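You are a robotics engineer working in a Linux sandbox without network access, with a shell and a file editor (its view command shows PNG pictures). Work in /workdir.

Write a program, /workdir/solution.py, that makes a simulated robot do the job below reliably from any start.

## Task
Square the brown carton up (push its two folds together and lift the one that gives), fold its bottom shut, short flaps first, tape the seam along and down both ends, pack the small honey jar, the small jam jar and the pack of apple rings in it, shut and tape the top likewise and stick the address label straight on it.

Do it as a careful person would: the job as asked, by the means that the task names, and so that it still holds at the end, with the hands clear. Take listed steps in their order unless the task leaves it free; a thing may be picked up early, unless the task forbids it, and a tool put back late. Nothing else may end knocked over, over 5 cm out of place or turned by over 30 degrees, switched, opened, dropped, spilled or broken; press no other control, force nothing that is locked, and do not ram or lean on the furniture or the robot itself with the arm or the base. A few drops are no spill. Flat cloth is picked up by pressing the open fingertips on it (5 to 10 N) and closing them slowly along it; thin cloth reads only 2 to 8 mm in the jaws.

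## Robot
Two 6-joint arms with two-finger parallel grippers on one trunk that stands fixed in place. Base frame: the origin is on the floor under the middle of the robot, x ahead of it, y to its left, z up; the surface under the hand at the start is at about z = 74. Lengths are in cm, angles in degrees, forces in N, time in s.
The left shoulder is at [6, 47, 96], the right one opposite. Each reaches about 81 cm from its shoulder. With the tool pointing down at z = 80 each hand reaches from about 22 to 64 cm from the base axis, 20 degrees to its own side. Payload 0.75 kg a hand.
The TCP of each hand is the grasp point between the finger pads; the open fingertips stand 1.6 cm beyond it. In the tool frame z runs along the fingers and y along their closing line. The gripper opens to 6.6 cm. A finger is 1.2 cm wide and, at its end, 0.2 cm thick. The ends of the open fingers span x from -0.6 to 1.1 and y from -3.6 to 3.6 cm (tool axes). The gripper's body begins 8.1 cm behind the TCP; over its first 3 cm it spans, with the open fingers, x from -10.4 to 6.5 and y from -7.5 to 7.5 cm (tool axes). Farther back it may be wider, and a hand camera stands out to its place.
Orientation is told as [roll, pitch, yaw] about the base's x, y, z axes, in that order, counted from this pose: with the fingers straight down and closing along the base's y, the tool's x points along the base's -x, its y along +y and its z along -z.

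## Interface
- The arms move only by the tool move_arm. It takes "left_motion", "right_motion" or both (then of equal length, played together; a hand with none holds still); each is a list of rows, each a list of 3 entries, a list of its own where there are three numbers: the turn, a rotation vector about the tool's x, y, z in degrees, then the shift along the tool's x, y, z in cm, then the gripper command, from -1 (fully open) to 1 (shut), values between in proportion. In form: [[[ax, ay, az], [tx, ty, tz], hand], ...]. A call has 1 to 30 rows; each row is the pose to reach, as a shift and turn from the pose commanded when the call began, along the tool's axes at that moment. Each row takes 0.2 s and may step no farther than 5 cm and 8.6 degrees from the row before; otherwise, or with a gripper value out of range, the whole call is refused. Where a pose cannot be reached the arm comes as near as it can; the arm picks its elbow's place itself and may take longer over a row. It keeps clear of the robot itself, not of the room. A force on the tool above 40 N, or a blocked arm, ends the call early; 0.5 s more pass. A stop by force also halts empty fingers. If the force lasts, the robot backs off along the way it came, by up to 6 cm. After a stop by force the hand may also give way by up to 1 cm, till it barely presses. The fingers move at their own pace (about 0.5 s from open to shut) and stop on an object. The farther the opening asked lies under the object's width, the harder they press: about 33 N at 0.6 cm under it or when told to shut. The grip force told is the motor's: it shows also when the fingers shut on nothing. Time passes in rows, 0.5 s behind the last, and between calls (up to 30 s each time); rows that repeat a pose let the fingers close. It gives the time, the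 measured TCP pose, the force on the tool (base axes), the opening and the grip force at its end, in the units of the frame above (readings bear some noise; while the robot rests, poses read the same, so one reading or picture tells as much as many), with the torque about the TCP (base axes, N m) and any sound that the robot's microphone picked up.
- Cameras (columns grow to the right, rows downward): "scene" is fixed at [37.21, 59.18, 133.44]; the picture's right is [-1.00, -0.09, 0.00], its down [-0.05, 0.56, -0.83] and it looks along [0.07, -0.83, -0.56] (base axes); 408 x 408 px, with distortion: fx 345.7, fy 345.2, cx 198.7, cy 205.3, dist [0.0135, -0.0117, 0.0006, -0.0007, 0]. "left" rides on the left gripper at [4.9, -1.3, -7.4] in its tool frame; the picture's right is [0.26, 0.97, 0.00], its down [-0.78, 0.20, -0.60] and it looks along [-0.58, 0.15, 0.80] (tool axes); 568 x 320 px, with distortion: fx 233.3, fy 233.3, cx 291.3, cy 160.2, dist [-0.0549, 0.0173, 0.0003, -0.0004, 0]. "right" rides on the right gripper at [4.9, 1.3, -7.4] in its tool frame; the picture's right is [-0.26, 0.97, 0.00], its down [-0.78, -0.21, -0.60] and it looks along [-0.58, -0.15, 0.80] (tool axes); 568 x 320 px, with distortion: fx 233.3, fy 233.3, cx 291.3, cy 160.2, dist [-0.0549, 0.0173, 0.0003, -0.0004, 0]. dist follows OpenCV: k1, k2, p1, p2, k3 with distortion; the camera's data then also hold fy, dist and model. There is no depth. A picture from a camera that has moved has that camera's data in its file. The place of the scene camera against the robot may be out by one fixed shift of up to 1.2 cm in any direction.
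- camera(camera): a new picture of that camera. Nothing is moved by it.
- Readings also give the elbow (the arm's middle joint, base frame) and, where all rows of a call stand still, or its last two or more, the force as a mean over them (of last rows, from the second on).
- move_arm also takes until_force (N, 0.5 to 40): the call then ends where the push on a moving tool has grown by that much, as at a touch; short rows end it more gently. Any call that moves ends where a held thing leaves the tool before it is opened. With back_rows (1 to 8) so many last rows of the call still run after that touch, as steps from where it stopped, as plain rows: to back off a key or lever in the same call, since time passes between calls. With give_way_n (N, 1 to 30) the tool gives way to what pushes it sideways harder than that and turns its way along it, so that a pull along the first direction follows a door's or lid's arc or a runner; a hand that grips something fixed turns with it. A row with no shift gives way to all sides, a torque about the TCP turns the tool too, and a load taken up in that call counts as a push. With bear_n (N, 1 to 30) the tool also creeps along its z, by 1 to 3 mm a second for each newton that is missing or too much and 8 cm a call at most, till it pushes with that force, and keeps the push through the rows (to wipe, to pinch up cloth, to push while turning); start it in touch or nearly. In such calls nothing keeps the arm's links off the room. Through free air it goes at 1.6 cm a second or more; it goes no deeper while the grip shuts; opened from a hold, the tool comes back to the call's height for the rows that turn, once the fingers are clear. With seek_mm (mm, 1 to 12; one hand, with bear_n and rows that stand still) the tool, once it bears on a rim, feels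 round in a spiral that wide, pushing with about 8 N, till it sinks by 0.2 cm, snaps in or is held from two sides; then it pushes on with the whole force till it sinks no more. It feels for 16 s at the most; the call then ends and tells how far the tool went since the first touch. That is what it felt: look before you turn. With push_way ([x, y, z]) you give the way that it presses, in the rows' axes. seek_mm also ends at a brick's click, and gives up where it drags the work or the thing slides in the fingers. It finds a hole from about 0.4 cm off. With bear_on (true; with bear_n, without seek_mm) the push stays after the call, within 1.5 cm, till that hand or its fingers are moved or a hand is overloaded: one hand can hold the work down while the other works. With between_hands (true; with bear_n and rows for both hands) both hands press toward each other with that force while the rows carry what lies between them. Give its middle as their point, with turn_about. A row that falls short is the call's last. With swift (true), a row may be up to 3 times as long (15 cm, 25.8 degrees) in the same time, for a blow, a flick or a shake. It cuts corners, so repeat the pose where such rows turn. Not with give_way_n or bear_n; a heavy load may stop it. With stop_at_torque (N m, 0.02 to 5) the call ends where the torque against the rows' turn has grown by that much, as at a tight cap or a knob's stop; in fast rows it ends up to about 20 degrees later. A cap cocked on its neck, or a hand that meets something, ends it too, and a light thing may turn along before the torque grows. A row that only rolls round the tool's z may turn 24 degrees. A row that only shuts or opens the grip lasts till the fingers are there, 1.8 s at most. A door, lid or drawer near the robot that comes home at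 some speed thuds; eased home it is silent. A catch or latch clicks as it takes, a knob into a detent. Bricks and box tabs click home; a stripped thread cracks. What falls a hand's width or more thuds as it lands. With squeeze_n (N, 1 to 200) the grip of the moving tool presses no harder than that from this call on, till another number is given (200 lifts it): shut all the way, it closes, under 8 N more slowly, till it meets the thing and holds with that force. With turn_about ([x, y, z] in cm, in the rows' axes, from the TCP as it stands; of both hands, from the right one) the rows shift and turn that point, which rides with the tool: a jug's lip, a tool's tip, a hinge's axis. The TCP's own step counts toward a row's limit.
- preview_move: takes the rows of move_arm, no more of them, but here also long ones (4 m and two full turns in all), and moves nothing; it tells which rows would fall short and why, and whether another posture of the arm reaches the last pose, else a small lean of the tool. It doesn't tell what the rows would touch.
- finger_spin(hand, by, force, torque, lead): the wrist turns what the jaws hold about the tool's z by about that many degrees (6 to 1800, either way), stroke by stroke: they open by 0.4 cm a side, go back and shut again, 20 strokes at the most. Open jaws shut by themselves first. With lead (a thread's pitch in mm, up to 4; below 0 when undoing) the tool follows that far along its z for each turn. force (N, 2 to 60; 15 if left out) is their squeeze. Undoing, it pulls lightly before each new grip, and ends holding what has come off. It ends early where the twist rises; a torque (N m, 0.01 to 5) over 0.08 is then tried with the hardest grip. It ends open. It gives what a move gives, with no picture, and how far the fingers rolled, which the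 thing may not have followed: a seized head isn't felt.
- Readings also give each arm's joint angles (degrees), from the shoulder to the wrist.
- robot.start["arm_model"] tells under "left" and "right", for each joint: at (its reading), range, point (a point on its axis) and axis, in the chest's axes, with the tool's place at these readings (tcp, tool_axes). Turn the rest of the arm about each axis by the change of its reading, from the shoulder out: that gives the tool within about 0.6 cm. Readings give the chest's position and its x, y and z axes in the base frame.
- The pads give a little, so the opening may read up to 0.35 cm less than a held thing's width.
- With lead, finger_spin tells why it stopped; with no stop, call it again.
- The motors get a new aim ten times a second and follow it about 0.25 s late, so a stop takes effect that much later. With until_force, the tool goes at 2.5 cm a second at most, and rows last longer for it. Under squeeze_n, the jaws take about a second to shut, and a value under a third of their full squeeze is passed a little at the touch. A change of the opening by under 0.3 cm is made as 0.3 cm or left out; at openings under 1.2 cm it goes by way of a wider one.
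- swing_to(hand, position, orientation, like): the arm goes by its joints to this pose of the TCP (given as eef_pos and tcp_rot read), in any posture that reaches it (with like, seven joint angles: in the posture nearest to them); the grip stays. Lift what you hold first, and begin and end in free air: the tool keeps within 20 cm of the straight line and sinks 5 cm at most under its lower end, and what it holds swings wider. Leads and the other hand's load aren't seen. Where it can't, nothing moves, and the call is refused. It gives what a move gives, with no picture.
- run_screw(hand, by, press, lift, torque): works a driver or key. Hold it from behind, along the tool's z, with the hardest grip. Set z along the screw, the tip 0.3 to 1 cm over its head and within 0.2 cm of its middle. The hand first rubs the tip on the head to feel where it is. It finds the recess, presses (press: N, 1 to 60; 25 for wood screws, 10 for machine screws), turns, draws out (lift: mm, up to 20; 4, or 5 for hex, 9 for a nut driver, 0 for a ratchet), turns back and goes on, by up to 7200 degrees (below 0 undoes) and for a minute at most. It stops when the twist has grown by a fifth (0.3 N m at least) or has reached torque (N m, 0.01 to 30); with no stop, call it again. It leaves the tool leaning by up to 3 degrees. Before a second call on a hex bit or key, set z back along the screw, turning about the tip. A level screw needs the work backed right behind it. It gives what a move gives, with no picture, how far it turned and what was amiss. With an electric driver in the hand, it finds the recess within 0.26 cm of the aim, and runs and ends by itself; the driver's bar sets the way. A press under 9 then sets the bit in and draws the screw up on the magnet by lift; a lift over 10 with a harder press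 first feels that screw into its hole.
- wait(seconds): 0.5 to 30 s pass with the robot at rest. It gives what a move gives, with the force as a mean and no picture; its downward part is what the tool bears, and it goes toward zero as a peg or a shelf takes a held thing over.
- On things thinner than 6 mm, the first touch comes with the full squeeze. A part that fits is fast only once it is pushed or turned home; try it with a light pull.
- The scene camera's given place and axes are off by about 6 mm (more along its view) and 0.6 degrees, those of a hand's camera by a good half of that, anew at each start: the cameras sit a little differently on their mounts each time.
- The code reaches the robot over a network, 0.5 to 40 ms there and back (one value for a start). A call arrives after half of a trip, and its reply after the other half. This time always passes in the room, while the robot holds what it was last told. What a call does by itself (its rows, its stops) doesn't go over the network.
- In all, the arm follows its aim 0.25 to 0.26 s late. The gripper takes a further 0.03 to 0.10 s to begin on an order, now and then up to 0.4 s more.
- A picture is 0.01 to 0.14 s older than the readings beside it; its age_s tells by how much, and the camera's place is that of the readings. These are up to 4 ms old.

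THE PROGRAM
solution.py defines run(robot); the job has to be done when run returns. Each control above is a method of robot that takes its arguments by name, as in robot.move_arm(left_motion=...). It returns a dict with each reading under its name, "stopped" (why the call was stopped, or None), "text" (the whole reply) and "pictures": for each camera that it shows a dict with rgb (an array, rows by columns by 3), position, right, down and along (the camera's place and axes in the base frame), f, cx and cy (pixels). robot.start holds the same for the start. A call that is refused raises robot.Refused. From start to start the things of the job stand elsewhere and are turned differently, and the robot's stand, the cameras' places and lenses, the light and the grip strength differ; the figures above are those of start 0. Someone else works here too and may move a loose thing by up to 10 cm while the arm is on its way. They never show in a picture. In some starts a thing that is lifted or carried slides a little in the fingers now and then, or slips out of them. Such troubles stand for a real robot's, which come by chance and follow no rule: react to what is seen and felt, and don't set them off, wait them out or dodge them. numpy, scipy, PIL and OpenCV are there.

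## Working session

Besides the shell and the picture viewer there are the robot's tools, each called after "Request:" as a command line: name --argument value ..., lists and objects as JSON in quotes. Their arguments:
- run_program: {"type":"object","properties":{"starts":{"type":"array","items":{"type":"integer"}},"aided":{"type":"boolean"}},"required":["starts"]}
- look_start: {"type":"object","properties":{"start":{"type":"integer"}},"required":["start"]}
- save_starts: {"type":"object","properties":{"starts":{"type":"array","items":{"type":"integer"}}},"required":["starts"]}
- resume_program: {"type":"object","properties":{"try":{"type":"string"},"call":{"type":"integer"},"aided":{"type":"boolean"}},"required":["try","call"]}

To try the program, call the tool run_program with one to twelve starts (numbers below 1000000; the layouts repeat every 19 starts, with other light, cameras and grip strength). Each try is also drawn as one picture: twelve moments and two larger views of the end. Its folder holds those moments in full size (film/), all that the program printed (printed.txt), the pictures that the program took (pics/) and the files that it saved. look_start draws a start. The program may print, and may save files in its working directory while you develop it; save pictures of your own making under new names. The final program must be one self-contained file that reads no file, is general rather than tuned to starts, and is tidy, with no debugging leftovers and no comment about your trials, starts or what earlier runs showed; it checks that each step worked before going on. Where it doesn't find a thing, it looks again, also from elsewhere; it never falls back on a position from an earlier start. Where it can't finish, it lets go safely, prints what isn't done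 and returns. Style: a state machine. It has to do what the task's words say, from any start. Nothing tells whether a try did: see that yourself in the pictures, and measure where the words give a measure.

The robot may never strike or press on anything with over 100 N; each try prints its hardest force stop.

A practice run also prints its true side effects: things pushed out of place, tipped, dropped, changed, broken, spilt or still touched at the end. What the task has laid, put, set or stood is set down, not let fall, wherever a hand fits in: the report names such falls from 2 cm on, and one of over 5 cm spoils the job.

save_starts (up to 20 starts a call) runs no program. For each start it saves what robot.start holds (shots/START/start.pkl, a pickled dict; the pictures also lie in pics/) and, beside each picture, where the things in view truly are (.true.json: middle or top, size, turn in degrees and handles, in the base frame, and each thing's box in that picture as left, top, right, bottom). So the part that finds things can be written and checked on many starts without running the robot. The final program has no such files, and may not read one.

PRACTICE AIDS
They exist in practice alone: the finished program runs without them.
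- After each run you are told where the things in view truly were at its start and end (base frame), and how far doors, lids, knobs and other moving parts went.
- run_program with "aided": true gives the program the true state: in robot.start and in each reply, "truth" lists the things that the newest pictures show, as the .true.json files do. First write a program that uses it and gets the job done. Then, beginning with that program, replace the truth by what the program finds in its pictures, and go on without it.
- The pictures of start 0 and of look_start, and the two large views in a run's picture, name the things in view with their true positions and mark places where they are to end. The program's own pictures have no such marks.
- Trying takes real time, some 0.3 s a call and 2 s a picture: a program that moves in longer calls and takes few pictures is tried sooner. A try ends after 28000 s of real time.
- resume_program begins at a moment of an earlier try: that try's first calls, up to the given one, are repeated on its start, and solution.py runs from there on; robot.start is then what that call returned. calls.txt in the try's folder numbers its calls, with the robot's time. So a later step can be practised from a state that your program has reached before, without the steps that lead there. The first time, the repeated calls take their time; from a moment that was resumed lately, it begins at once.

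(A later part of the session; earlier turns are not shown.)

```bash
cd /workdir && cat dev/src/g_job.py | sed -n 1,420p
```

```text
# ---------------------------------------------------------------- the job

FLAT = grid(np.linspace(-17, 17, 18), np.linspace(-12, 12, 13), [0.5])
GUN_ASIDE = -50  # the y at which the tape gun is out of the flat carton's way
STEPS = ("the carton is not squared up", "its bottom is not taped shut", "the goods are not all packed", "its top is not taped shut",
         "the label is not stuck on", "the tape gun is not back in its place")
MOST_VISITS = collections.defaultdict(lambda: 8, assess=90, recover=16, align=24, choose_good=30, hand_over=12, put_in=12, take_stock=16,
                                      fold_short=14, fetch_gun=12, survey=4)


class Job(Bench):
    """The state machine. Each state is a method that returns the name of the next one."""

    def __init__(self, robot):
        super().__init__(robot)
        self.visits = collections.Counter()
        self.spot = None  # where the standing carton is worked on
        self.gun_home = None
        self.gun_held = gun_in_hand(HANGING)
        self.gun_fallen = False
        self.strips = 0  # laid on the side that is up
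        self.fresh_tape = False  # whether the last of them is still to be checked
        self.taped = 0  # sides
        self.labelled = False
        self.good = None  # the one that is being packed
        self.packed = []
        self.doubts = collections.Counter()  # how often each thing has seemed to be gone

    def run(self):
        state = "survey"
        while state != "done":
            state = self.step(state)

    def step(self, state):
        self.visits[state] += 1
        if self.visits[state] > MOST_VISITS[state]:
            print(f"{state}: tried too often")
            return "give_up"
        try:
            return getattr(self, state)()
        except Exception as trouble:
            print(f"{state}: {trouble}")
            return "recover"

    def assess(self):
        """Look at the carton and choose the step that it needs next."""
        if self.carton is None:
            return "survey"
        if self.labelled:
            return "fetch_gun" if self.gun_fallen else "done"
        if self.gun_home is None or self.lost:
            return "take_stock"
        self.find_carton()
        if self.fresh_tape:
            return "check_tape"
        if self.gun_fallen and self.taped < 2:
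            return "fetch_gun"
        needed = [FEEDER, *GOODS] + [GUN] * (self.taped < 2)
        self.lost = {thing.name for thing in needed if thing.name in self.places and self.doubts[thing.name] < 3 and self.gone(thing)}
        if self.lost:
            self.doubts.update(self.lost)
            return "take_stock"
        if self.lying:
            return "stand_up" if self.carton[3] > 82 else "align"
        upright = on_bottom(self.carton)
        if self.taped > upright:
            return "take_label" if upright else "turn_over"
        packing = upright and len(self.packed) < len(GOODS)
        if self.carton[NEAR_LONG] < 25 and np.any(abs(self.carton[:3] - self.spot) > vec(1.5, 1.5, 5) * (1 if packing else 1.7)):
            return "turn_round"
        if packing:
            return "choose_good"
        if self.carton[SHORTS].min() < 35:
            return "fold_short"
        if self.carton[FAR_LONG] < 25:
            return "fold_far_long"
        return "fold_near_long" if self.carton[NEAR_LONG] < 25 else "press_shut"

    def recover(self):
        """After a setback: put back what is still held, and draw both hands away."""
        for hand, hold in list(self.holds.items()):
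            if not self.holding(hand):
                if hold.what in self.places:
                    self.places[hold.what] = np.r_[self.arms[hand].tool[:2, 3], self.places[hold.what][2:]]
                self.gun_fallen |= hold.what == GUN.name
                self.lost |= {hold.what} & set(PACKING)
                del self.holds[hand]
            elif hold.what == GUN.name:
                return "return_gun"
            else:
                self.put_back(hand)
        for hand in HANDS:
            self.withdraw(hand)
        if self.perches:
            self.park(*HANDS)
        return "assess"

    def put_back(self, hand):
        """Set what a hand holds down where the hand took it."""
        M, here = self.holds[hand].pose, self.arms[hand].tool
        if distance(here, M)[0] > 3:
            height = max(here[2, 3], M[2, 3] + 8, 102 if self.holds[hand].what in PACKING else 0)
            self.rig.go(hand, shifted(here, Z * (height - here[2, 3])), 0)
            self.rig.glide(hand, shifted(M, Z * (height - M[2, 3])))
            self.rig.go(hand, shifted(M, 2 * Z))
        self.rig.go(hand, M, 0, step=0.5)
        self.release(hand, self.arms[hand].gap + 3)

    def give_up(self):
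        """Let go of everything as gently as can be, and tell what is not done."""
        for hand in HANDS:
            with contextlib.suppress(Trouble):
                if self.holding(hand) and self.holds[hand].what == GUN.name:
                    self.lay_gun_down()
                elif self.holding(hand):
                    self.put_back(hand)
            with contextlib.suppress(Trouble):
                self.withdraw(hand)
        done = (self.carton is not None and not self.lying, self.taped > 0, len(self.packed) == len(GOODS), self.taped > 1,
                self.labelled, not self.gun_fallen)
        print("Not finished:", "; ".join(step for step, is_done in zip(STEPS, done) if not is_done))
        return "done"

    # ------------------------------------------------------------ taking stock

    def survey(self):
        """Learn from views of the flat carton what the arms and cameras are off by."""
        self.choose_perches(self.eyes.take("scene"))
        self.park(*HANDS)
        pictures = self.look()
        if self.visits["survey"] > 1:
            pictures = self.views("right", WORK_ZONE, 3, scatter=10)
        place = next((place for place in (self.find_flat([picture]) for picture in pictures) if place is not None), None)
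        if place is None:
            raise Trouble("the carton is not found")
        for hand in HANDS:
            pictures += self.views(hand, vec(*place[:2], TABLE), 8)
            self.park(hand)
        pictures.append(self.eyes.take("scene"))
        place, support = self.eyes.calibrate(CARTON, lying_carton, place, pictures)
        if not supported(support) or not supported(support[-1:]):
            raise Trouble("the views of the carton do not agree")
        self.carton = self.before = np.r_[place, 2]
        return "take_stock"

    def take_stock(self):
        """Find the things that have not been seen yet or are no longer at their places."""
        at_home = self.gun_home is None or np.array_equal(self.gun_home, self.places[GUN.name])
        for hand, things in (("right", [GUN]), ("left", [FEEDER, BOARD, PACK, HONEY, JAM])):
            wanted = [thing for thing in things if thing.name in self.lost or thing.name not in [*self.places, *self.packed]]
            if wanted:
                self.find_things(wanted, hand)
        if at_home:
            self.gun_home = self.places[GUN.name]
        return "assess"

    # ------------------------------------------------------------ squaring the carton up

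    def squaring_choices(self, C):
        """For the carton lying at C: the room for the right hand, then the best lean of the left one and the best slide."""
        solids = self.solids()
        yield self.room("right", [C @ fold_lift(2), backed(C @ fold_lift(2, 1), 4)], solids, HALF_OPEN), 0
        room, lean = max((min(self.room("left", [C @ fold_stop(2, lean, slide) for slide in (0, -0.7)], solids, HALF_OPEN), 2)
                          - abs(lean - 20) / 40, lean) for lean in (15, 20, 25))
        yield room, lean
        overbent = apply(C, carton_points(lying_carton((0, 0, 0, 135))))
        yield max((min(self.room("left", [C @ fold_stop(corner, lean, slide * ramp(corner, 45, 85)) for corner in (55, 70, 85, 95)], solids, HALF_OPEN),
                       self.room("right", [C @ fold_lift(corner, slide * ramp(corner, 45, 85)) for corner in (15, 30, 70, 135)], solids, HALF_OPEN),
                       clearance(overbent + slide * C[:3, 0], solids), self.best_pinch(C @ pose((slide - 7, 0, 0)))[0], 2) - slide / 40,
                   slide) for slide in (0, 4, 8, 12))

    def best_pinch(self, T):
        """The room and the way for taking the tube that lies at T by a flap."""
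        ways = [[T @ M for M in flap_pinch(turn)] for turn in (0, 15, 30)]
        return max(((min(self.room("right", way, self.solids(), 5.3), 2), way) for way in ways), key=lambda option: option[0])

    def align(self):
        """Slide the flat carton to where both hands have room at its folds."""
        if self.carton[3] > 12 or self.visits["align"] > 5 + 3 * self.visits["square"]:
            return "square"
        C, here, solids = self.frame, self.carton[:3], self.solids()
        columns = [(M, half + 30 * Z, radius) for M, half, radius in solids]
        now = min(clearance(apply(C, FLAT), columns), 0.8)

        def apart(places):
            return 2.5 + 5 * (clearance(np.vstack([apply(planar(*place), FLAT) for place in places]), columns) - now)

        def track(place):
            tracks = ([here + (place - here) * s + bulge * 4 * s * (1 - s) for s in np.linspace(0, 1, 7)] for bulge in grid([0, -3, 3], [0, -2, 2], [0]))
            return max(tracks, key=lambda places: min(apart(places), 2))

        def rooms(place):
            yield apply(planar(*place), grid([-19], [-2, 2], [0]))[:, 0].min() - TABLE_EDGE + 1
            yield apart([place])
            yield from (room for room, _ in self.squaring_choices(planar(*place)))
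            yield apart(track(place))

        places = [here] + [place for place in grid(np.arange(36, 55, 1.5), np.arange(-32, -4, 1.5), range(-120, -29, 6))
                           if np.any(abs(place - here) > (1, 1, 6))]
        target, room = best_of(places, lambda place: 0.02 * np.linalg.norm((place - here) * (1, 1, 0.3)) + 0.7 * (place is not here), rooms, 2)
        if room < 0.8 and self.places[GUN.name][1] > GUN_ASIDE - 5:
            return "clear_gun"
        if target is here:
            return "square"
        contact = apply(C, (2, 0, 2 * CARD))
        ahead, moves = unit((contact - self.arms["right"].shoulder) * (1, 1, 0)), [planar(*place) @ inverse(C) for place in track(target)]
        options = [tip(contact + 0.6 * sin(lean) * Z, leaning(lean, ahead, -ahead)) for lean in (0, 12, 24)]
        M = max(options, key=lambda M: min(self.room("right", [M, moves[-1] @ M], solids), 2))
        way = [D @ M for D in moves]
        self.approach("right", [backed(M, 9)] + way)
        self.rig.go("right", backed(M, 1.5))
        self.rig.go("right", M, -14 * Z, step=0.5)
        for _ in range(3):
            pull = way[-1][:3, 3] - way[0][:3, 3]
            self.rig.go("right", way, -14 * Z + 5 * pull / max(np.linalg.norm(pull), 3), step=1, turn=3, hold=1)
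            self.carton = np.r_[target, 2]
            self.find_carton()
            M = way[-1]
            way = [M, planar(*target) @ inverse(self.frame) @ M]
            if np.all(abs(self.carton[:3] - target) < (0.7, 0.7, 2.5)) or self.room("right", way[1:], solids) < 0:
                break
        self.rig.go("right", [backed(M, 1), backed(M, 9)], 0)
        self.park("right")
        return "assess"

    def clear_gun(self):
        """Slide the tape gun aside, out of the carton's way."""
        M = self.grip_gun()
        shift = min(GUN_ASIDE - self.places[GUN.name][1], -7) * Y
        self.rig.go("right", [shifted(M, 0.2 * Z), shifted(M, shift + 0.2 * Z), shifted(M, shift)], step=1, squeeze_n=200)
        self.places[GUN.name] = self.places[GUN.name] + np.r_[shift, 0]
        self.release("right", 4.6)
        self.rig.go("right", shifted(M, shift + 10 * Z))
        self.park("right")
        return "assess"

    def square(self):
        """Push the folds together and lift the right one, with the left hand as a stop."""
        C, start = self.frame, self.carton[3] if self.carton[3] > 8 else 2
        u = C[:3, 0]
        _, lean, slide = (choice for _, choice in self.squaring_choices(C))
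        ready = {"left": C @ fold_stop(start, lean, -0.9), "right": C @ fold_lift(start, 1.2)}
        self.travel("left", [backed(ready["left"], 12), ready["left"], C @ fold_stop(85, lean, slide)])
        self.approach("right", [backed(ready["right"], 12), ready["right"], C @ fold_lift(45), C @ fold_lift(138, slide)])
        self.rig.move({hand: (shifted(backed(M, 0.5), Z), 0, HALF_OPEN) for hand, M in ready.items()})
        self.rig.move({hand: (M, -2 * Z, None) for hand, M in ready.items()}, step=0.5, hold=1, insist=True)
        self.rig.move({"left": (C @ fold_stop(start, lean, 0.1), 2 * u - 2 * Z, None), "right": (C @ fold_lift(start), -5 * u - Z, None)},
                      step=0.4, hold=1, insist=True)
        self.arms["left"].settle()

        def push(corner):
            return np.interp(corner, [8, 17, 24, 32, 45, 75], [19 + 2 * min(self.visits["square"], 4), 15, 11, 8, 6, 4])

        def lift(corners, stops=None, slides=0):
            self.rig.move({"left": (stops, [push(corner) * u / 2 - 2 * Z * (stops is None) for corner in corners], None),
                           "right": ([C @ fold_lift(*stage) for stage in np.broadcast(corners, slides)],
                                     [-push(corner) * u - 5 * Z * ramp(corner, 30, 85) for corner in corners], None)}, step=0.4, hold=1, insist=True)
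            if abs(self.miss("right") @ u) > 2.5:
                raise Trouble("the carton does not open")

        lift([start])
        C = shifted(C, u * np.clip(self.miss("right") @ u, -2, 1))
        for corners in ((5, 8, 12), (17, 24, 32, 45)):
            if corners[-1] > start:
                lift([corner for corner in corners if corner > start])
        self.carton[3] = max(start, 45)
        self.confirm_carton(3)
        corners = np.linspace(max(start, 45), 85, 5)
        slides = np.linspace(0, slide, 5)
        stay = self.arms["left"].goal @ inverse(fold_stop(start, lean))
        lift(corners, [stay @ fold_stop(corner, lean, shift) for corner, shift in zip(corners, slides)], slides)
        self.carton += np.r_[slide * u[:2], 0, 85 - self.carton[3]]
        self.confirm_carton(3)
        return "overbend"

    def overbend(self):
        """Bend the tube over so far that it springs back square."""
        C = self.arms["right"].goal @ inverse(fold_lift(85))
        M, u = self.arms["left"].goal @ inverse(fold_stop(85)) @ fold_stop(95), C[:3, 0]
        self.rig.move({"left": (M, u, None), "right": (C @ fold_lift(95), -3 * u - 8 * Z, None)}, step=0.5, turn=3, insist=True)
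        self.carton[3] = 95
        self.rig.wait(4)
        self.rig.go("left", backed(M, 3), 0, step=0.5, insist=True)
        self.rig.go("left", [shifted(backed(M, 4), 12 * Z), shifted(backed(M, 8), 22 * Z)], insist=True)
        self.confirm_carton(3)
        self.rig.go("right", [C @ fold_lift(corner) for corner in (105, 112, 122, 132, 139)], -2 * u - 8 * Z, step=0.5, insist=True)
        self.rig.wait(5)
        back = [shifted(C @ fold_lift(corner), u + Z) for corner in (135, 120, 105, 90)]
        self.rig.go("right", back + [backed(C @ fold_lift(85), 12)], 0, step=1.5)
        self.carton[3] = 88
        self.park(*HANDS)
        return "assess"

    def work_spot(self, rim):
        """Where the carton, with its rim at this height, is best folded and taped: x, y and yaw."""
        emptied = GOODS if rim == RIM_ON_BOTTOM else ()
        beside_gun = self.solids((GUN, *emptied))
        solids = beside_gun + GUN.solids(self.gun_home)
        guns = [gun_at(*stage[:3]) for stage in TO_WALL[1:] + UP_WALL[1:] + DOWN_WALL[-2:] + CUT[-1:] + AWAY]
        outline = carton_points(standing_carton(vec(0, 0, 0, rim, 90, 0, 0, 0, 0))) - rim * Z

        def rooms(place):
            F = planar(*place, rim)
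            yield clearance(apply(F, outline), self.solids() + solids) - 1
            yield self.room("right", [F @ G @ inverse(self.gun_held) for G in guns], beside_gun, 2.3)
            yield clearance(np.vstack([apply(F @ G, GUN_POINTS) for G in guns]), beside_gun)
            yield self.room("left", [F @ M for M in (long_ramp(1, 0), long_ramp(1, 82), longs_hold(45)[0], longs_hold(90)[0], side_hold(0.6))], solids)
            yield self.room("right", [F @ M for M in (short_hook(1, 0), short_hook(-1, 0), short_hook(-1, 104), long_ramp(-1, 0), long_ramp(-1, 82))], solids)
            if rim == RIM_ON_FLAPS:
                yield min(self.room(hand, [F @ pose((0, 0, -6)) @ corner_grip(end, 40, away) for away in (0, 4)], solids)
                          for hand, end in zip(HANDS, (-1, 1)))

        places = grid(np.arange(36, 45), np.arange(-26, -7), range(-66, -33, 4))
        return best_of(places, lambda place: 0.03 * np.linalg.norm((place - (39, -17, -50)) * (1, 1, 0.3)), rooms, 2)

    def stand_up(self):
        """Take the tube by a bottom flap and stand it bottom up."""
        C, corner = self.frame, self.carton[3]
        _, way = self.best_pinch(C @ pose((14 * cos(corner) - 7, 0, 14 * sin(corner) - 14)))
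        M = way[-1]
        middle = C @ pose((7 * cos(corner) - 7, 0, CARD + 7 * sin(corner)))
        self.spot, _ = self.work_spot(RIM_ON_FLAPS)
        held = inverse(middle) @ M
        lifted = [shifted(M, 5 * Z), shifted(about(M[:3, 3], C[:3, 0], -20) @ M, 16 * Z)]
        down = planar(*self.spot, TABLE + 11.9) @ pose(R=rx(-90)) @ held
        self.approach("right", way + lifted + self.arms["right"].glide_way(lifted[-1], shifted(down, 9 * Z)))
        self.rig.go("right", way, jaws=5.3, step=1.5, turn=4)
        self.grip("right", "carton", 200, 0.05, 0.8)
        self.carton = np.r_[self.spot, RIM_ON_FLAPS, 180 - corner, np.zeros(4)]
        self.rig.go("right", lifted, step=1.5, turn=4)
        self.rig.glide("right", shifted(down, 9 * Z))
        self.rig.go("right", shifted(down, 2 * Z))
        self.rig.go("right", down, step=0.5)
        self.release("right", 4.5)
        self.rig.go("right", shifted(down, 9 * Z))
        self.park("right")
        return "assess"

    # ------------------------------------------------------------ shutting one side

    def fold_short(self):
        """Hook a short flap that still stands and bend it well over."""
        F, end, angles = self.frame, 1 if self.carton[FAR_SHORT] < 35 else -1, np.linspace(0, 104, 18)
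        way = [F @ short_hook(end, angle) for angle in angles]
        self.approach("right", [shifted(way[0], 6 * Z)] + way[::6])
        self.rig.go("right", shifted(way[0], Z), jaws=0, hold=1)
        self.rig.go("right", way[0], -9 * Z, step=0.5)
        self.rig.go("right", way, [-Z * np.interp(angle, [10, 55, 85], [10, 9, 3]) - 2 * end * cos(angle) * F[:3, 0] for angle in angles], step=0.5)
        self.rig.wait(3)
        self.rig.go("right", shifted(way[-1], 13 * Z), 0)
        self.carton[FAR_SHORT if end > 0 else NEAR_SHORT] = 55
        self.park("right")
        return "assess"

    def wedge(self, hand, side):
        """Lay a hand across a long flap and wedge that inward. Returns the way back."""
        F, angles = self.frame, np.linspace(0, 82, 21)
        way = [F @ long_ramp(side, angle) for angle in angles]
        back = -way[0][:3, 2]
        self.travel(hand, [shifted(way[0], 4 * back + 6 * Z)] + way[::5])
        if hand == "right":
            self.confirm_carton()
        self.rig.go(hand, shifted(way[0], 1.2 * Z), jaws=0, hold=1)
        self.rig.go(hand, way[0], -8 * Z, step=0.5)
        self.rig.go(hand, way, [-Z * np.interp(angle, [30, 70], [11, 6]) - 2 * side * cos(angle) * F[:3, 1] for angle in angles], step=0.5)
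        self.carton[SHORTS] = 84
        self.carton[FAR_LONG if side > 0 else NEAR_LONG] = 46
        return [shifted(way[i], 1.5 * Z) for i in (16, 12, 8)] + [shifted(way[8], 7 * back + 7 * Z)]

    def fold_far_long(self):
        """Hold both short flaps down with the right hand and fold the far long one over them with the left."""
        F = self.frame
        self.approach("right", [F @ shorts_hold(12), F @ shorts_hold(0)])
        self.rig.go("right", F @ shorts_hold(5))
        self.rig.go("right", F @ shorts_hold(-0.1, -4.6), -5 * Z, step=0.5)
        back = self.wedge("left", 1)
        self.rig.go("right", [F @ shorts_hold(10, -3), F @ shorts_hold(14, 4)], 0)
        self.rig.wait(4)
        self.rig.go("left", back, 0, step=1.5)
        self.park(*HANDS)
        return "assess"

    def fold_near_long(self):
        back = self.wedge("right", -1)
        self.rig.wait(4)
        self.rig.go("right", back, 0, step=1.5)
        self.park("right")
        return "assess"

    def press_shut(self):
        """Press both long flaps flat with the left hand, which stays on them."""
        F = self.frame
        angles = (45, 55, 65, 75, 90)
        way, openings = zip(*((F @ M, opening) for M, opening in map(longs_hold, angles)))
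        self.approach("left", [shifted(way[0], 8 * Z), way[-1], F @ side_hold(0.6)])
        self.rig.go("left", shifted(way[0], 1.5 * Z))
        self.rig.go("left", way[0], -8 * Z, step=0.5)
        self.rig.go("left", way, [-Z * np.interp(angle, [45, 90], [9, 19]) for angle in angles], openings, step=0.4, hold=1)
        self.carton[LONGS + SHORTS] = 90
        self.find_carton()
        if self.miss("left")[2] > 1 or self.carton[LONGS].min() < 75:
            raise Trouble("the flaps do not lie flat")
        self.before[LONGS] = 46
        return "take_gun"

    def grip_gun(self):
        """Grip the lying gun by its handle, close to the roll."""
        arm = self.arms["right"]

        def grip_pose():
            q = arm.solve(planar(*self.places[GUN.name]) @ pose(2.9 * Z) @ GUN_GRIP, None if self.perched("right") else arm.q)
            return arm.forward(np.r_[q[:5], np.clip(q[5] - arm.offset[5], -171, 171) + arm.offset[5]])

        self.park("right")
        M = grip_pose()
        self.travel("right", [backed(M, 10), M])
        self.close_look(GUN, "right")
        M = grip_pose()
        self.rig.go("right", [backed(M, 6), M], jaws=4.6, step=1.5)
        self.grip("right", GUN.name, 15, 1.7, 2.9)
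```

```bash
cd /workdir && cat dev/src/g_job.py | sed -n 420,800p
```

```text
        self.grip("right", GUN.name, 15, 1.7, 2.9)
        return M

    def take_gun(self):
        """Lift the gun; it swings down between the fingertips until its handle rests against the hand."""
        M = self.grip_gun()
        ahead = M[:3, 0]
        top = shifted(M, 25 * Z + 6 * ahead)
        self.rig.go("right", [shifted(M, 13 * Z + 4 * ahead), top], 3 * Z, step=1)
        self.rig.go("right", about(top[:3, 3], np.cross(Z, ahead), -25) @ top)
        self.rig.go("right", hold=6, squeeze_n=200)
        self.gun_held = gun_in_hand(HANGING)
        self.rig.glide("right", self.frame @ gun_at(17, 8, 0) @ inverse(self.gun_held))
        self.check_grip("right")
        return "tape"

    def see_gun(self):
        """Renew how the gun sits in the hand."""
        pictures, M = [self.eyes.take("scene"), self.eyes.take("right")], self.arms["right"].tool
        seat, _, support = fit(GUN.parts, lambda seat: [M @ gun_in_hand(seat) @ pose(-2.9 * Z)] * len(GUN.parts), HANGING,
                               (8, 1.5, 0.3, 1, 1.5), pictures, reaches=(40, 25, 16, 10, 8, 6))
        if not supported(support[-1:]):
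            raise Trouble("the tape gun does not hang as it should")
        self.gun_held = gun_in_hand(seat)

    def roll(self, stages, step=0.5, **options):
        """Take the gun through some stages of its stroke."""
        F, poses, loads = self.frame, [], []
        for u, z, tilt, along, up in stages:
            G = F @ gun_at(u, z, tilt)
            M, push = G @ inverse(self.gun_held), F[:3, :3] @ (along, 0, up)
            torque = np.cross(apply(G, NOSE) - M[:3, 3], push) + np.cross(apply(G, 2 * X) - M[:3, 3], 3 * Z)
            poses.append(M)
            loads.append(np.r_[push + 3 * Z, torque / 100])
        self.rig.go("right", poses, loads, step=step, turn=4, **options)

    def roller(self):
        return apply(inverse(self.frame) @ self.arms["right"].tool @ self.gun_held, NOSE)

    def tape(self):
        """Run the tape up the far end, along the seam and down the near end, and cut it."""
        F = self.frame
        self.roll(TO_WALL[:1], 1.5)
        self.see_gun()
        self.roll(TO_WALL, 1.5)
        self.rig.heard.clear()
        self.roll(ON_WALL, 0.4, hold=3)
        if self.arms["right"].gap > 2.55:
            raise Trouble("the tape gun has twisted between the fingers")
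        wall = self.roller()[0]
        self.roll(UP_WALL)
        for z in (1.3, 2, 2.7):
            self.roll([(11.3, z, -65, -5, 4)])
            if self.roller()[0] < wall - 0.65:
                break
        self.roll(ONTO_TOP)
        if "rip" not in self.rig.heard:
            raise Trouble("no tape is heard to unwind")
        self.strips, self.fresh_tape = self.strips + 1, True
        self.rig.go("left", shifted(self.arms["left"].goal, 4 * Z), 0, step=1)
        self.rig.go("left", [F @ side_hold(4), F @ side_hold(1.2)], jaws=0)
        self.rig.go("left", F @ side_hold(0.6), -16 * Z, step=0.5)
        self.roll(ALONG_TOP)
        self.roll(DOWN_WALL, 0.3)
        self.roll(CUT)
        self.roll(AWAY, 1.5)
        return "return_gun"

    def lay_gun_down(self):
        """Set the gun's nose down and lay the gun back where it lay at first. One that hangs freely is swung forward for that."""
        home = planar(*self.gun_home)
        M = home @ inverse(planar(*self.places[GUN.name])) @ self.holds["right"].pose
        ahead, length = M[:3, 0] * np.sign(M[:3, 0] @ home[:3, 0]), 15.3 - apply(inverse(home), M[:3, 3])[0]
        angles = np.arange(72 if self.gun_fallen else 56, -1, -8)
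        way = [shifted(about(apply(M, TIP * Z), np.cross(ahead, Z), self.gun_fallen * angle / 2) @ M,
                       ahead * (length - length * cos(angle) + 2.9 * sin(angle)) + Z * (length * sin(angle) + 2.9 * cos(angle) - 2.9)) for angle in angles]
        self.rig.glide("right", shifted(way[0], 6 * Z), force=3 * Z)
        self.rig.go("right", way, [Z * angle / 20 for angle in angles], step=1)
        self.places[GUN.name] = self.gun_home
        self.release("right", 4.6)
        self.rig.go("right", backed(M, 10))

    def return_gun(self):
        """Take both hands off the carton and put the gun back."""
        F, M, (u, w, z) = self.frame, self.arms["right"].tool, self.roller()
        beside = abs(u) < 20 and abs(w) < 10 and not self.gun_fallen
        if beside and z < 6:
            away = 3 * np.sign(u) * F[:3, 0] * (z < 0.5)
            self.rig.go("right", [shifted(M, away), shifted(M, away + (7 - z) * Z)], 3 * Z, step=1.5)
        self.withdraw("left")
        self.park("left")
        if beside:
            self.roll([(max(u, -10), 10, 0, 0, 0), (18, 10, 0, 0, 0)], 2.5)
        self.lay_gun_down()
        self.park("right")
        return "assess"

    def fetch_gun(self):
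        """Lift the fallen gun by the end of its handle. It then hangs straight down, and can be laid back right side up."""
        gun = self.find_fallen(FALLEN_GUNS, "right")
        place = self.places[GUN.name]
        if gun is GUN_ON_EDGE:
            return "topple_gun"
        if gun is GUN_ON_PLATE and np.all(abs(wrap(place - self.gun_home)[:3]) < (3, 3, 15)):
            self.gun_fallen = False
            self.park("right")
            return "assess"
        G, solids = gun.model(place)[0], self.around(GUN)

        def rooms(option):
            M = handle_grip(G, *option)
            yield self.room("right", [M, backed(M, 6)], solids + gun.solids(place)[:-1], 4.6)

        (along, lean), room = best_of(itertools.product((-9, -10.5, -12, -13.5), range(-45, 46, 15)),
                                      lambda option: abs(option[0] + 10.5) / 10 + abs(option[1]) / 60, rooms, 2.5)
        if room < -0.5 or clearance(np.linspace((*place[:2], 80), (*self.gun_home[:2], 80)), solids) < 2:
            raise Trouble("there is no room to fetch the tape gun")
        M, top = handle_grip(G, along, lean), shifted(handle_grip(G, along, 0), -along * G[:3, 0] + (16 - along) * Z)
        self.travel("right", [backed(M, 10), M, top])
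        M = self.close_look(gun, "right") @ M
        self.rig.go("right", [backed(M, 6), M], jaws=4.6, step=1.5)
        self.grip("right", GUN.name, 15, 1.7, 2.9)
        self.holds["right"] = self.holds["right"]._replace(pose=handle_grip(planar(*self.places[GUN.name]), along, 0))
        self.rig.go("right", [shifted(M, 6 * Z), top], 3 * Z, step=1)
        return "return_gun"

    def topple_gun(self):
        """Tip the gun that has come to stand on its edge over, to the side where it has room. A push that rises does not slide it."""
        G, solids = GUN_ON_EDGE.model(self.places[GUN.name])[0], self.around(GUN)
        axle = apply(G, (3.4, 0.85, 2.9))
        push = max((-G[:3, 2], G[:3, 2]), key=lambda way: min(clearance((axle + 9 * way)[None], solids), (axle + 9 * way)[0] - TABLE_EDGE, 6))
        way = [tip(axle + push * along + height * Z, aim(-Z, G[:3, 0])) for along, height in ((-6, 14), (-6, 1), (-4.5, 1), (2, 4.6), (6, 5), (6, 14))]
        if self.room("right", way, solids, 0) < 0:
            raise Trouble("there is no room to tip the tape gun over")
        self.travel("right", way)
        self.rig.go("right", way, jaws=0, step=0.7)
        self.park("right")
        return "assess"

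    def check_tape(self):
        """See whether the tape lies all along the seam and down both ends; if not, another strip is laid."""
        for hand, end in zip(HANDS, (-1, 1)):
            self.pictures += self.views(hand, apply(self.frame, (10 * end, 0, 0)), 1, (30, 40), end * self.frame[:3, 0])
            self.park(hand)
        seen, self.fresh_tape = self.tape_seen() > 0.13, False
        if seen.all() or self.strips > 1 and seen[2:-2].all():
            self.taped, self.strips = self.taped + 1, 0
        else:
            print("check_tape: the tape is incomplete")
        return "assess"

    # ------------------------------------------------------------ turning the carton over

    def turn_over(self):
        """Take the carton by two opposite edges and roll it half a turn about that diagonal."""
        start = self.frame @ pose(-6 * Z)
        self.spot, _ = self.work_spot(RIM_ON_BOTTOM)
        solids, ends = self.solids(), dict(zip(HANDS, (-1, 1)))

        def carton(x, y, yaw, z, roll):
            return pose((x, y, z), rz(yaw) @ from_rotvec(unit(X - Y) * roll))

        def rooms(place):
            B = carton(*place, TABLE + 6.1, 180)
            yield clearance(apply(B, grid([-10.4, 0, 10.4], [-7.4, 0, 7.4], [0, 6])), solids) - 1
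            yield min(self.room(hand, [B @ corner_grip(end, -47, away) for away in (0, 4)], solids) for hand, end in ends.items())

        landing, _ = best_of(grid(np.arange(36, 45), np.arange(-26, -7), range(-60, -19, 5)),
                             lambda place: 0.03 * np.linalg.norm((place - (*self.spot[:2], -35)) * (1, 1, 0.3)), rooms, 2)

        def carry(stages, squeeze=12, lead=0.0, **options):
            """The far-reaching left arm has little strength to spare; where it leads, the right one helps to lift it."""
            self.rig.move({hand: ([shifted(B @ corner_grip(end, pitch), -end * lead * Z) for B, pitch in stages],
                                  [-squeeze * end * B[:3, :3] @ unit((10.35, -7.35, 0)) for B, _ in stages], None)
                           for hand, end in ends.items()}, insist=True, **options)
            if np.linalg.norm(np.subtract(*(apply(self.arms[hand].tool, TIP * Z) for hand in HANDS))) < 17.8:
                raise Trouble("the carton is not between the hands")

        aloft = [(carton(39, -15, -45, 98, roll), 0) for roll in range(0, 181, 30)]
        for hand, end in ends.items():
            self.travel(hand, [shifted(start @ corner_grip(end, 40, 4), 10 * Z), start @ corner_grip(end, 40)] + [B @ corner_grip(end, 0) for B, _ in aloft[::3]])
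        self.confirm_carton()
        self.rig.move({hand: (start @ corner_grip(end, 40, 3.4), 0, OPEN) for hand, end in ends.items()})
        self.rig.move({hand: (start @ corner_grip(end, 40), 0, OPEN) for hand, end in ends.items()}, step=1)
        carry([(start, 40)], 10, hold=1)
        carry([(shifted(start, 1.3 * Z), 40), (shifted(start, 5 * Z), 32)], 10, 1.3, step=0.7, turn=2)
        carry(aloft[:1], step=1, turn=2)
        self.carton = np.r_[landing - (0, 0, 90), RIM_ON_BOTTOM, 90, np.zeros(4)]
        carry(aloft)
        down = carton(*landing, TABLE + 6.1, 180)
        carry([(shifted(down, 7 * Z), -40), (shifted(down, 2 * Z), -47)], step=1, turn=2)
        carry([(shifted(down, -0.5 * Z), -47)], step=0.5)
        self.rig.move({hand: (None, 0, None) for hand in HANDS})
        self.rig.move({hand: ([down @ corner_grip(end, -47, 4), shifted(down @ corner_grip(end, -47, 5), 14 * Z)], 0, None) for hand, end in ends.items()})
        self.park(*HANDS)
        return "assess"

    def turn_round(self):
        """Take the standing carton by a long flap and bring it to the spot where it is worked on."""
        here = self.carton[:3]
        held = tip(vec(0, -7.175 + 4 * sin(self.carton[NEAR_LONG]), 4), aim(-Z, X))
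        way = [planar(*(here + (self.spot - here) * s), self.carton[3]) @ held for s in np.linspace(0, 1, 5)]
        self.approach("right", [backed(way[0], 9)] + way)
        self.rig.go("right", way[0], jaws=5.3)
        self.grip("right", "carton", 200, 0.05, 0.8)
        self.rig.go("right", [shifted(M, 0.3 * Z) for M in way] + way[-1:], step=1.5, turn=4)
        self.carton[:3] = self.spot
        self.release("right", 4.3)
        self.rig.go("right", backed(way[-1], 9))
        self.park("right")
        return "assess"

    # ------------------------------------------------------------ packing

    def best_grasp(self, hand, thing, place, lean, solids):
        """The best pose in which a hand takes a thing that stands at a place, and the room that it leaves."""
        top, outward = vec(*place[:2], place[3] + PACKING[thing.name].height), heading(place[:2] - self.arms[hand].shoulder[:2])

        def taking(yaw):
            return grasp(top, yaw, lean, 3 if hand == "left" else 2.2)

        yaw, room = best_of(place[2] + vec(0, 180) if thing is PACK else range(-180, 180, 15), lambda yaw: abs(wrap(yaw - outward)) / 900,
                            lambda yaw: [self.room(hand, [taking(yaw), backed(taking(yaw), 4)], solids)], 1.5)
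        return taking(yaw), room

    def around(self, thing):
        return self.solids([thing]) + self.carton_solids()

    def choose_good(self):
        """Choose the first of the goods that the right hand reaches or is handed with ease, or else the easiest."""
        def rooms(option):
            thing, state = option
            if state == "put_in":
                yield self.best_grasp("right", thing, self.places[thing.name], PACKING[thing.name].lean, self.around(thing))[1]
            else:
                yield self.relay(thing)[-1] - 0.3

        options = [(thing, state) for thing in GOODS if thing.name not in self.packed for state in ("put_in", "hand_over")]
        (self.good, state), room = best_of(options, lambda option: 0, rooms, 0.6)
        if room < -0.3:
            raise Trouble("there is no room to take the goods")
        return state

    def pick(self, hand, thing, M, onward):
        """Grip one of the goods in a pose that is corrected from close by."""
        good = PACKING[thing.name]
        self.travel(hand, [backed(M, 9), M] + onward)
        self.rig.go(hand, backed(M, 4.5), step=1.5)
        M = self.close_look(thing, hand) @ M
        self.rig.go(hand, [backed(M, 4), M], step=1)
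        self.grip(hand, thing.name, good.squeeze, good.width - 0.8, good.width + 0.6)
        return M

    def relay(self, thing):
        """How the left hand best moves a thing into the right hand's reach: the spot, both poses, and the room left."""
        good, board = PACKING[thing.name], inverse(planar(*self.places[BOARD.name]))
        solids, beside_board = self.around(thing), self.solids([thing, BOARD]) + self.carton_solids()
        picks = {lean: self.best_grasp("left", thing, self.places[thing.name], lean, solids) for lean in (0, -12, 12, -24, 24, -34, 34)}
        outline = np.vstack([part.points[::4] for part in thing.parts])
        spots = []
        for place in grid(np.arange(29.5, 48, 1.5), np.arange(-14, 12, 1.5), range(-90, 90, 20) if thing is PACK else [0]):
            beyond = (abs(apply(board @ planar(*place), outline)[:, :2]) - (5, 10)).max(1)
            if beyond.max() < 0.5 or beyond.min() > 0.8:
                spots.append(np.r_[place, thing.foot if beyond.max() < 0.5 else TABLE])

        def placing(spot):
            return max(((lean, *self.best_grasp("left", thing, spot, lean, solids)) for lean in picks if picks[lean][1] > 0),
                       key=lambda option: min(option[2], picks[option[0]][1]) - abs(option[0]) / 100, default=(0, None, -9))

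        def rooms(spot):
            points = apply(planar(*spot), outline)
            yield min(points[:, 0].min() - TABLE_EDGE + 1.5, clearance(points, beside_board))
            yield self.best_grasp("right", thing, spot, good.lean, solids)[1] - 0.1
            lean, _, room = placing(spot)
            yield min(room, picks[lean][1])

        spot, room = best_of(spots, lambda spot: np.hypot(spot[0] - 34, spot[1]) / 40, rooms, 1.3)
        lean, N, _ = placing(spot)
        return spot, picks[lean][0], N, room

    def hand_over(self):
        """Bring the chosen thing, with the left hand, to where the right hand reaches it."""
        thing = self.good
        spot, M, N, _ = self.relay(thing)
        M = self.pick("left", thing, M, self.arms["left"].glide_way(shifted(M, 9 * Z), shifted(N, 9 * Z)) + [N])
        self.rig.go("left", shifted(M, 9 * Z), 1.5 * Z)
        self.rig.glide("left", shifted(N, 9 * Z))
        self.rig.go("left", shifted(N, 1.5 * Z))
        self.rig.go("left", shifted(N, -0.3 * Z), 0, step=0.5)
        self.check_grip("left")
        self.places[thing.name] = spot
        self.release("left", OPEN)
        self.rig.go("left", backed(N, 9))
        self.park("left")
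        return "assess"

    def put_in(self):
        """Stand the chosen thing in the carton with the right hand."""
        thing = self.good
        good, F, arm = PACKING[thing.name], self.frame, self.arms["right"]
        M, _ = self.best_grasp("right", thing, self.places[thing.name], good.lean, self.around(thing))
        inside = F @ packed_grasp(good)
        above = F @ grasp(vec(good.u / 2, good.w / 2, 9.5 + good.height), good.yaw + 90, good.lean, 2.2)

        def lifted(M):
            return [about(M[:3, 3] + height * Z, np.cross(M[:3, 3] - arm.shoulder, Z), tilt) @ shifted(M, height * Z) for height, tilt in ((6, 0), (19, 18))]

        M = self.pick("right", thing, M, lifted(M) + arm.glide_way(lifted(M)[-1], above) + [inside])
        self.rig.go("right", lifted(M), 1.5 * Z)
        self.rig.glide("right", above)
        self.confirm_carton()
        self.rig.go("right", [blend(shifted(above, -12 * Z), shifted(inside, 6 * Z), 0.7), shifted(inside, 2 * Z)], step=1.5)
        self.rig.go("right", shifted(inside, -0.3 * Z), 0, step=0.5)
        self.check_grip("right")
        self.packed.append(thing.name)
        del self.places[thing.name]
        self.release("right", arm.gap + 1.2)
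        self.rig.go("right", [backed(inside, 4), backed(inside, 15)], step=1.5)
        self.park("right")
        return "assess"

    # ------------------------------------------------------------ labelling

    def take_label(self):
        """Pinch the label's free end and draw it off the feeder."""
        self.find_things([FEEDER], "left")
        L = planar(*self.places[FEEDER.name]) @ pose(7.5 * Z, rz(90))
        M, N, back = L @ LABEL_PINCH, self.frame @ LABEL_SPOT @ LABEL_PINCH, -L[:3, 0]
        self.travel("left", [shifted(M, 5 * back + 2 * Z), M, shifted(N, 8 * Z), N])
        self.rig.go("left", shifted(M, 4 * back), jaws=3, hold=1)
        self.rig.go("left", M, step=0.7, hold=1)
        self.rig.go("left", jaws=0, hold=6)
        self.rig.go("left", [shifted(M, 4 * back + Z), shifted(M, 9 * back + 2 * Z)], step=0.5)
        self.rig.go("left", shifted(M, 9 * back + 12 * Z))
        self.rig.glide("left", shifted(N, 9 * Z))
        return "stick_label"

    def see_label(self):
        """How the label has shifted and turned between the left fingertips."""
        pinch = self.arms["left"].tool @ inverse(LABEL_PINCH) @ pose(-3.3 * X)
        seat, _, support = fit(LABEL, lambda seat: [pinch @ pose((*seat[:2], 0), rz(seat[2]) @ ry(seat[3])) @ pose(3.3 * X)], (0, 0, 0, 30),
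                               (0.7, 0.7, 6, 8), self.pictures, reaches=(9, 6, 4, 3, 3))
        return pose(-3.3 * X) @ planar(*seat[:3], 0) @ pose(3.3 * X) if supported(support) else np.eye(4)

    def stick_label(self):
        """Lay the label on the top, far end first, and press it down."""
        self.find_carton()
        target = self.frame @ LABEL_SPOT
        N, ahead = target @ inverse(self.see_label()) @ LABEL_PINCH, target[:3, 0]
        self.rig.go("left", [shifted(N, height * Z + ahead * (8.1 - np.sqrt(8.1 ** 2 - min(height, 3.5) ** 2))) for height in (6, 4, 2.5, 1.2, 0.3)], step=0.5)
        self.travel("right", [target @ label_press(1, 5), target @ label_press(-4, 0)])
        self.rig.go("right", target @ label_press(1, 1), jaws=3, hold=1)
        self.dab(target, [3.8, 2.2, 0.6])
        self.rig.go("left", jaws=1.5, hold=2)
        self.rig.go("left", shifted(N, 0.3 * Z - 4 * ahead), step=0.5)
        self.rig.go("left", shifted(N, 8 * Z - 9 * ahead))
        self.park("left")
        self.dab(target, [-1, -2.5, -4])
        self.withdraw("right")
        self.park("right")
        return "check_label"

    def dab(self, target, spots):
        """Press the right fingertips on some spots of the label, and leave them on the last."""
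        stages = [stage for x in spots for stage in ((x, 1, 0), (x, 0, 0), (x, 0, 6), (x, 0, 6), (x, 0, 0), (x, 1, 0))][:-2]
        M = self.arms["right"].goal
        self.rig.go("right", [shifted(M, Z)] + [target @ label_press(x, height) for x, height, _ in stages], [0 * Z] + [-push * Z for *_, push in stages], step=0.8)

    def check_label(self):
        self.find_carton()
        place, _, support = fit(LABEL, lambda place: [self.frame @ LABEL_SPOT @ planar(*place, 0)], (0, 0, 0), (2, 2, 8), self.pictures)
        if not supported(support):
            raise Trouble("the label is not on the carton")
        print(f"The label lies {abs(place[2]):.0f} degrees off the seam's direction.")
        self.labelled = True
        return "assess"


def run(robot):
    Job(robot).run()
```

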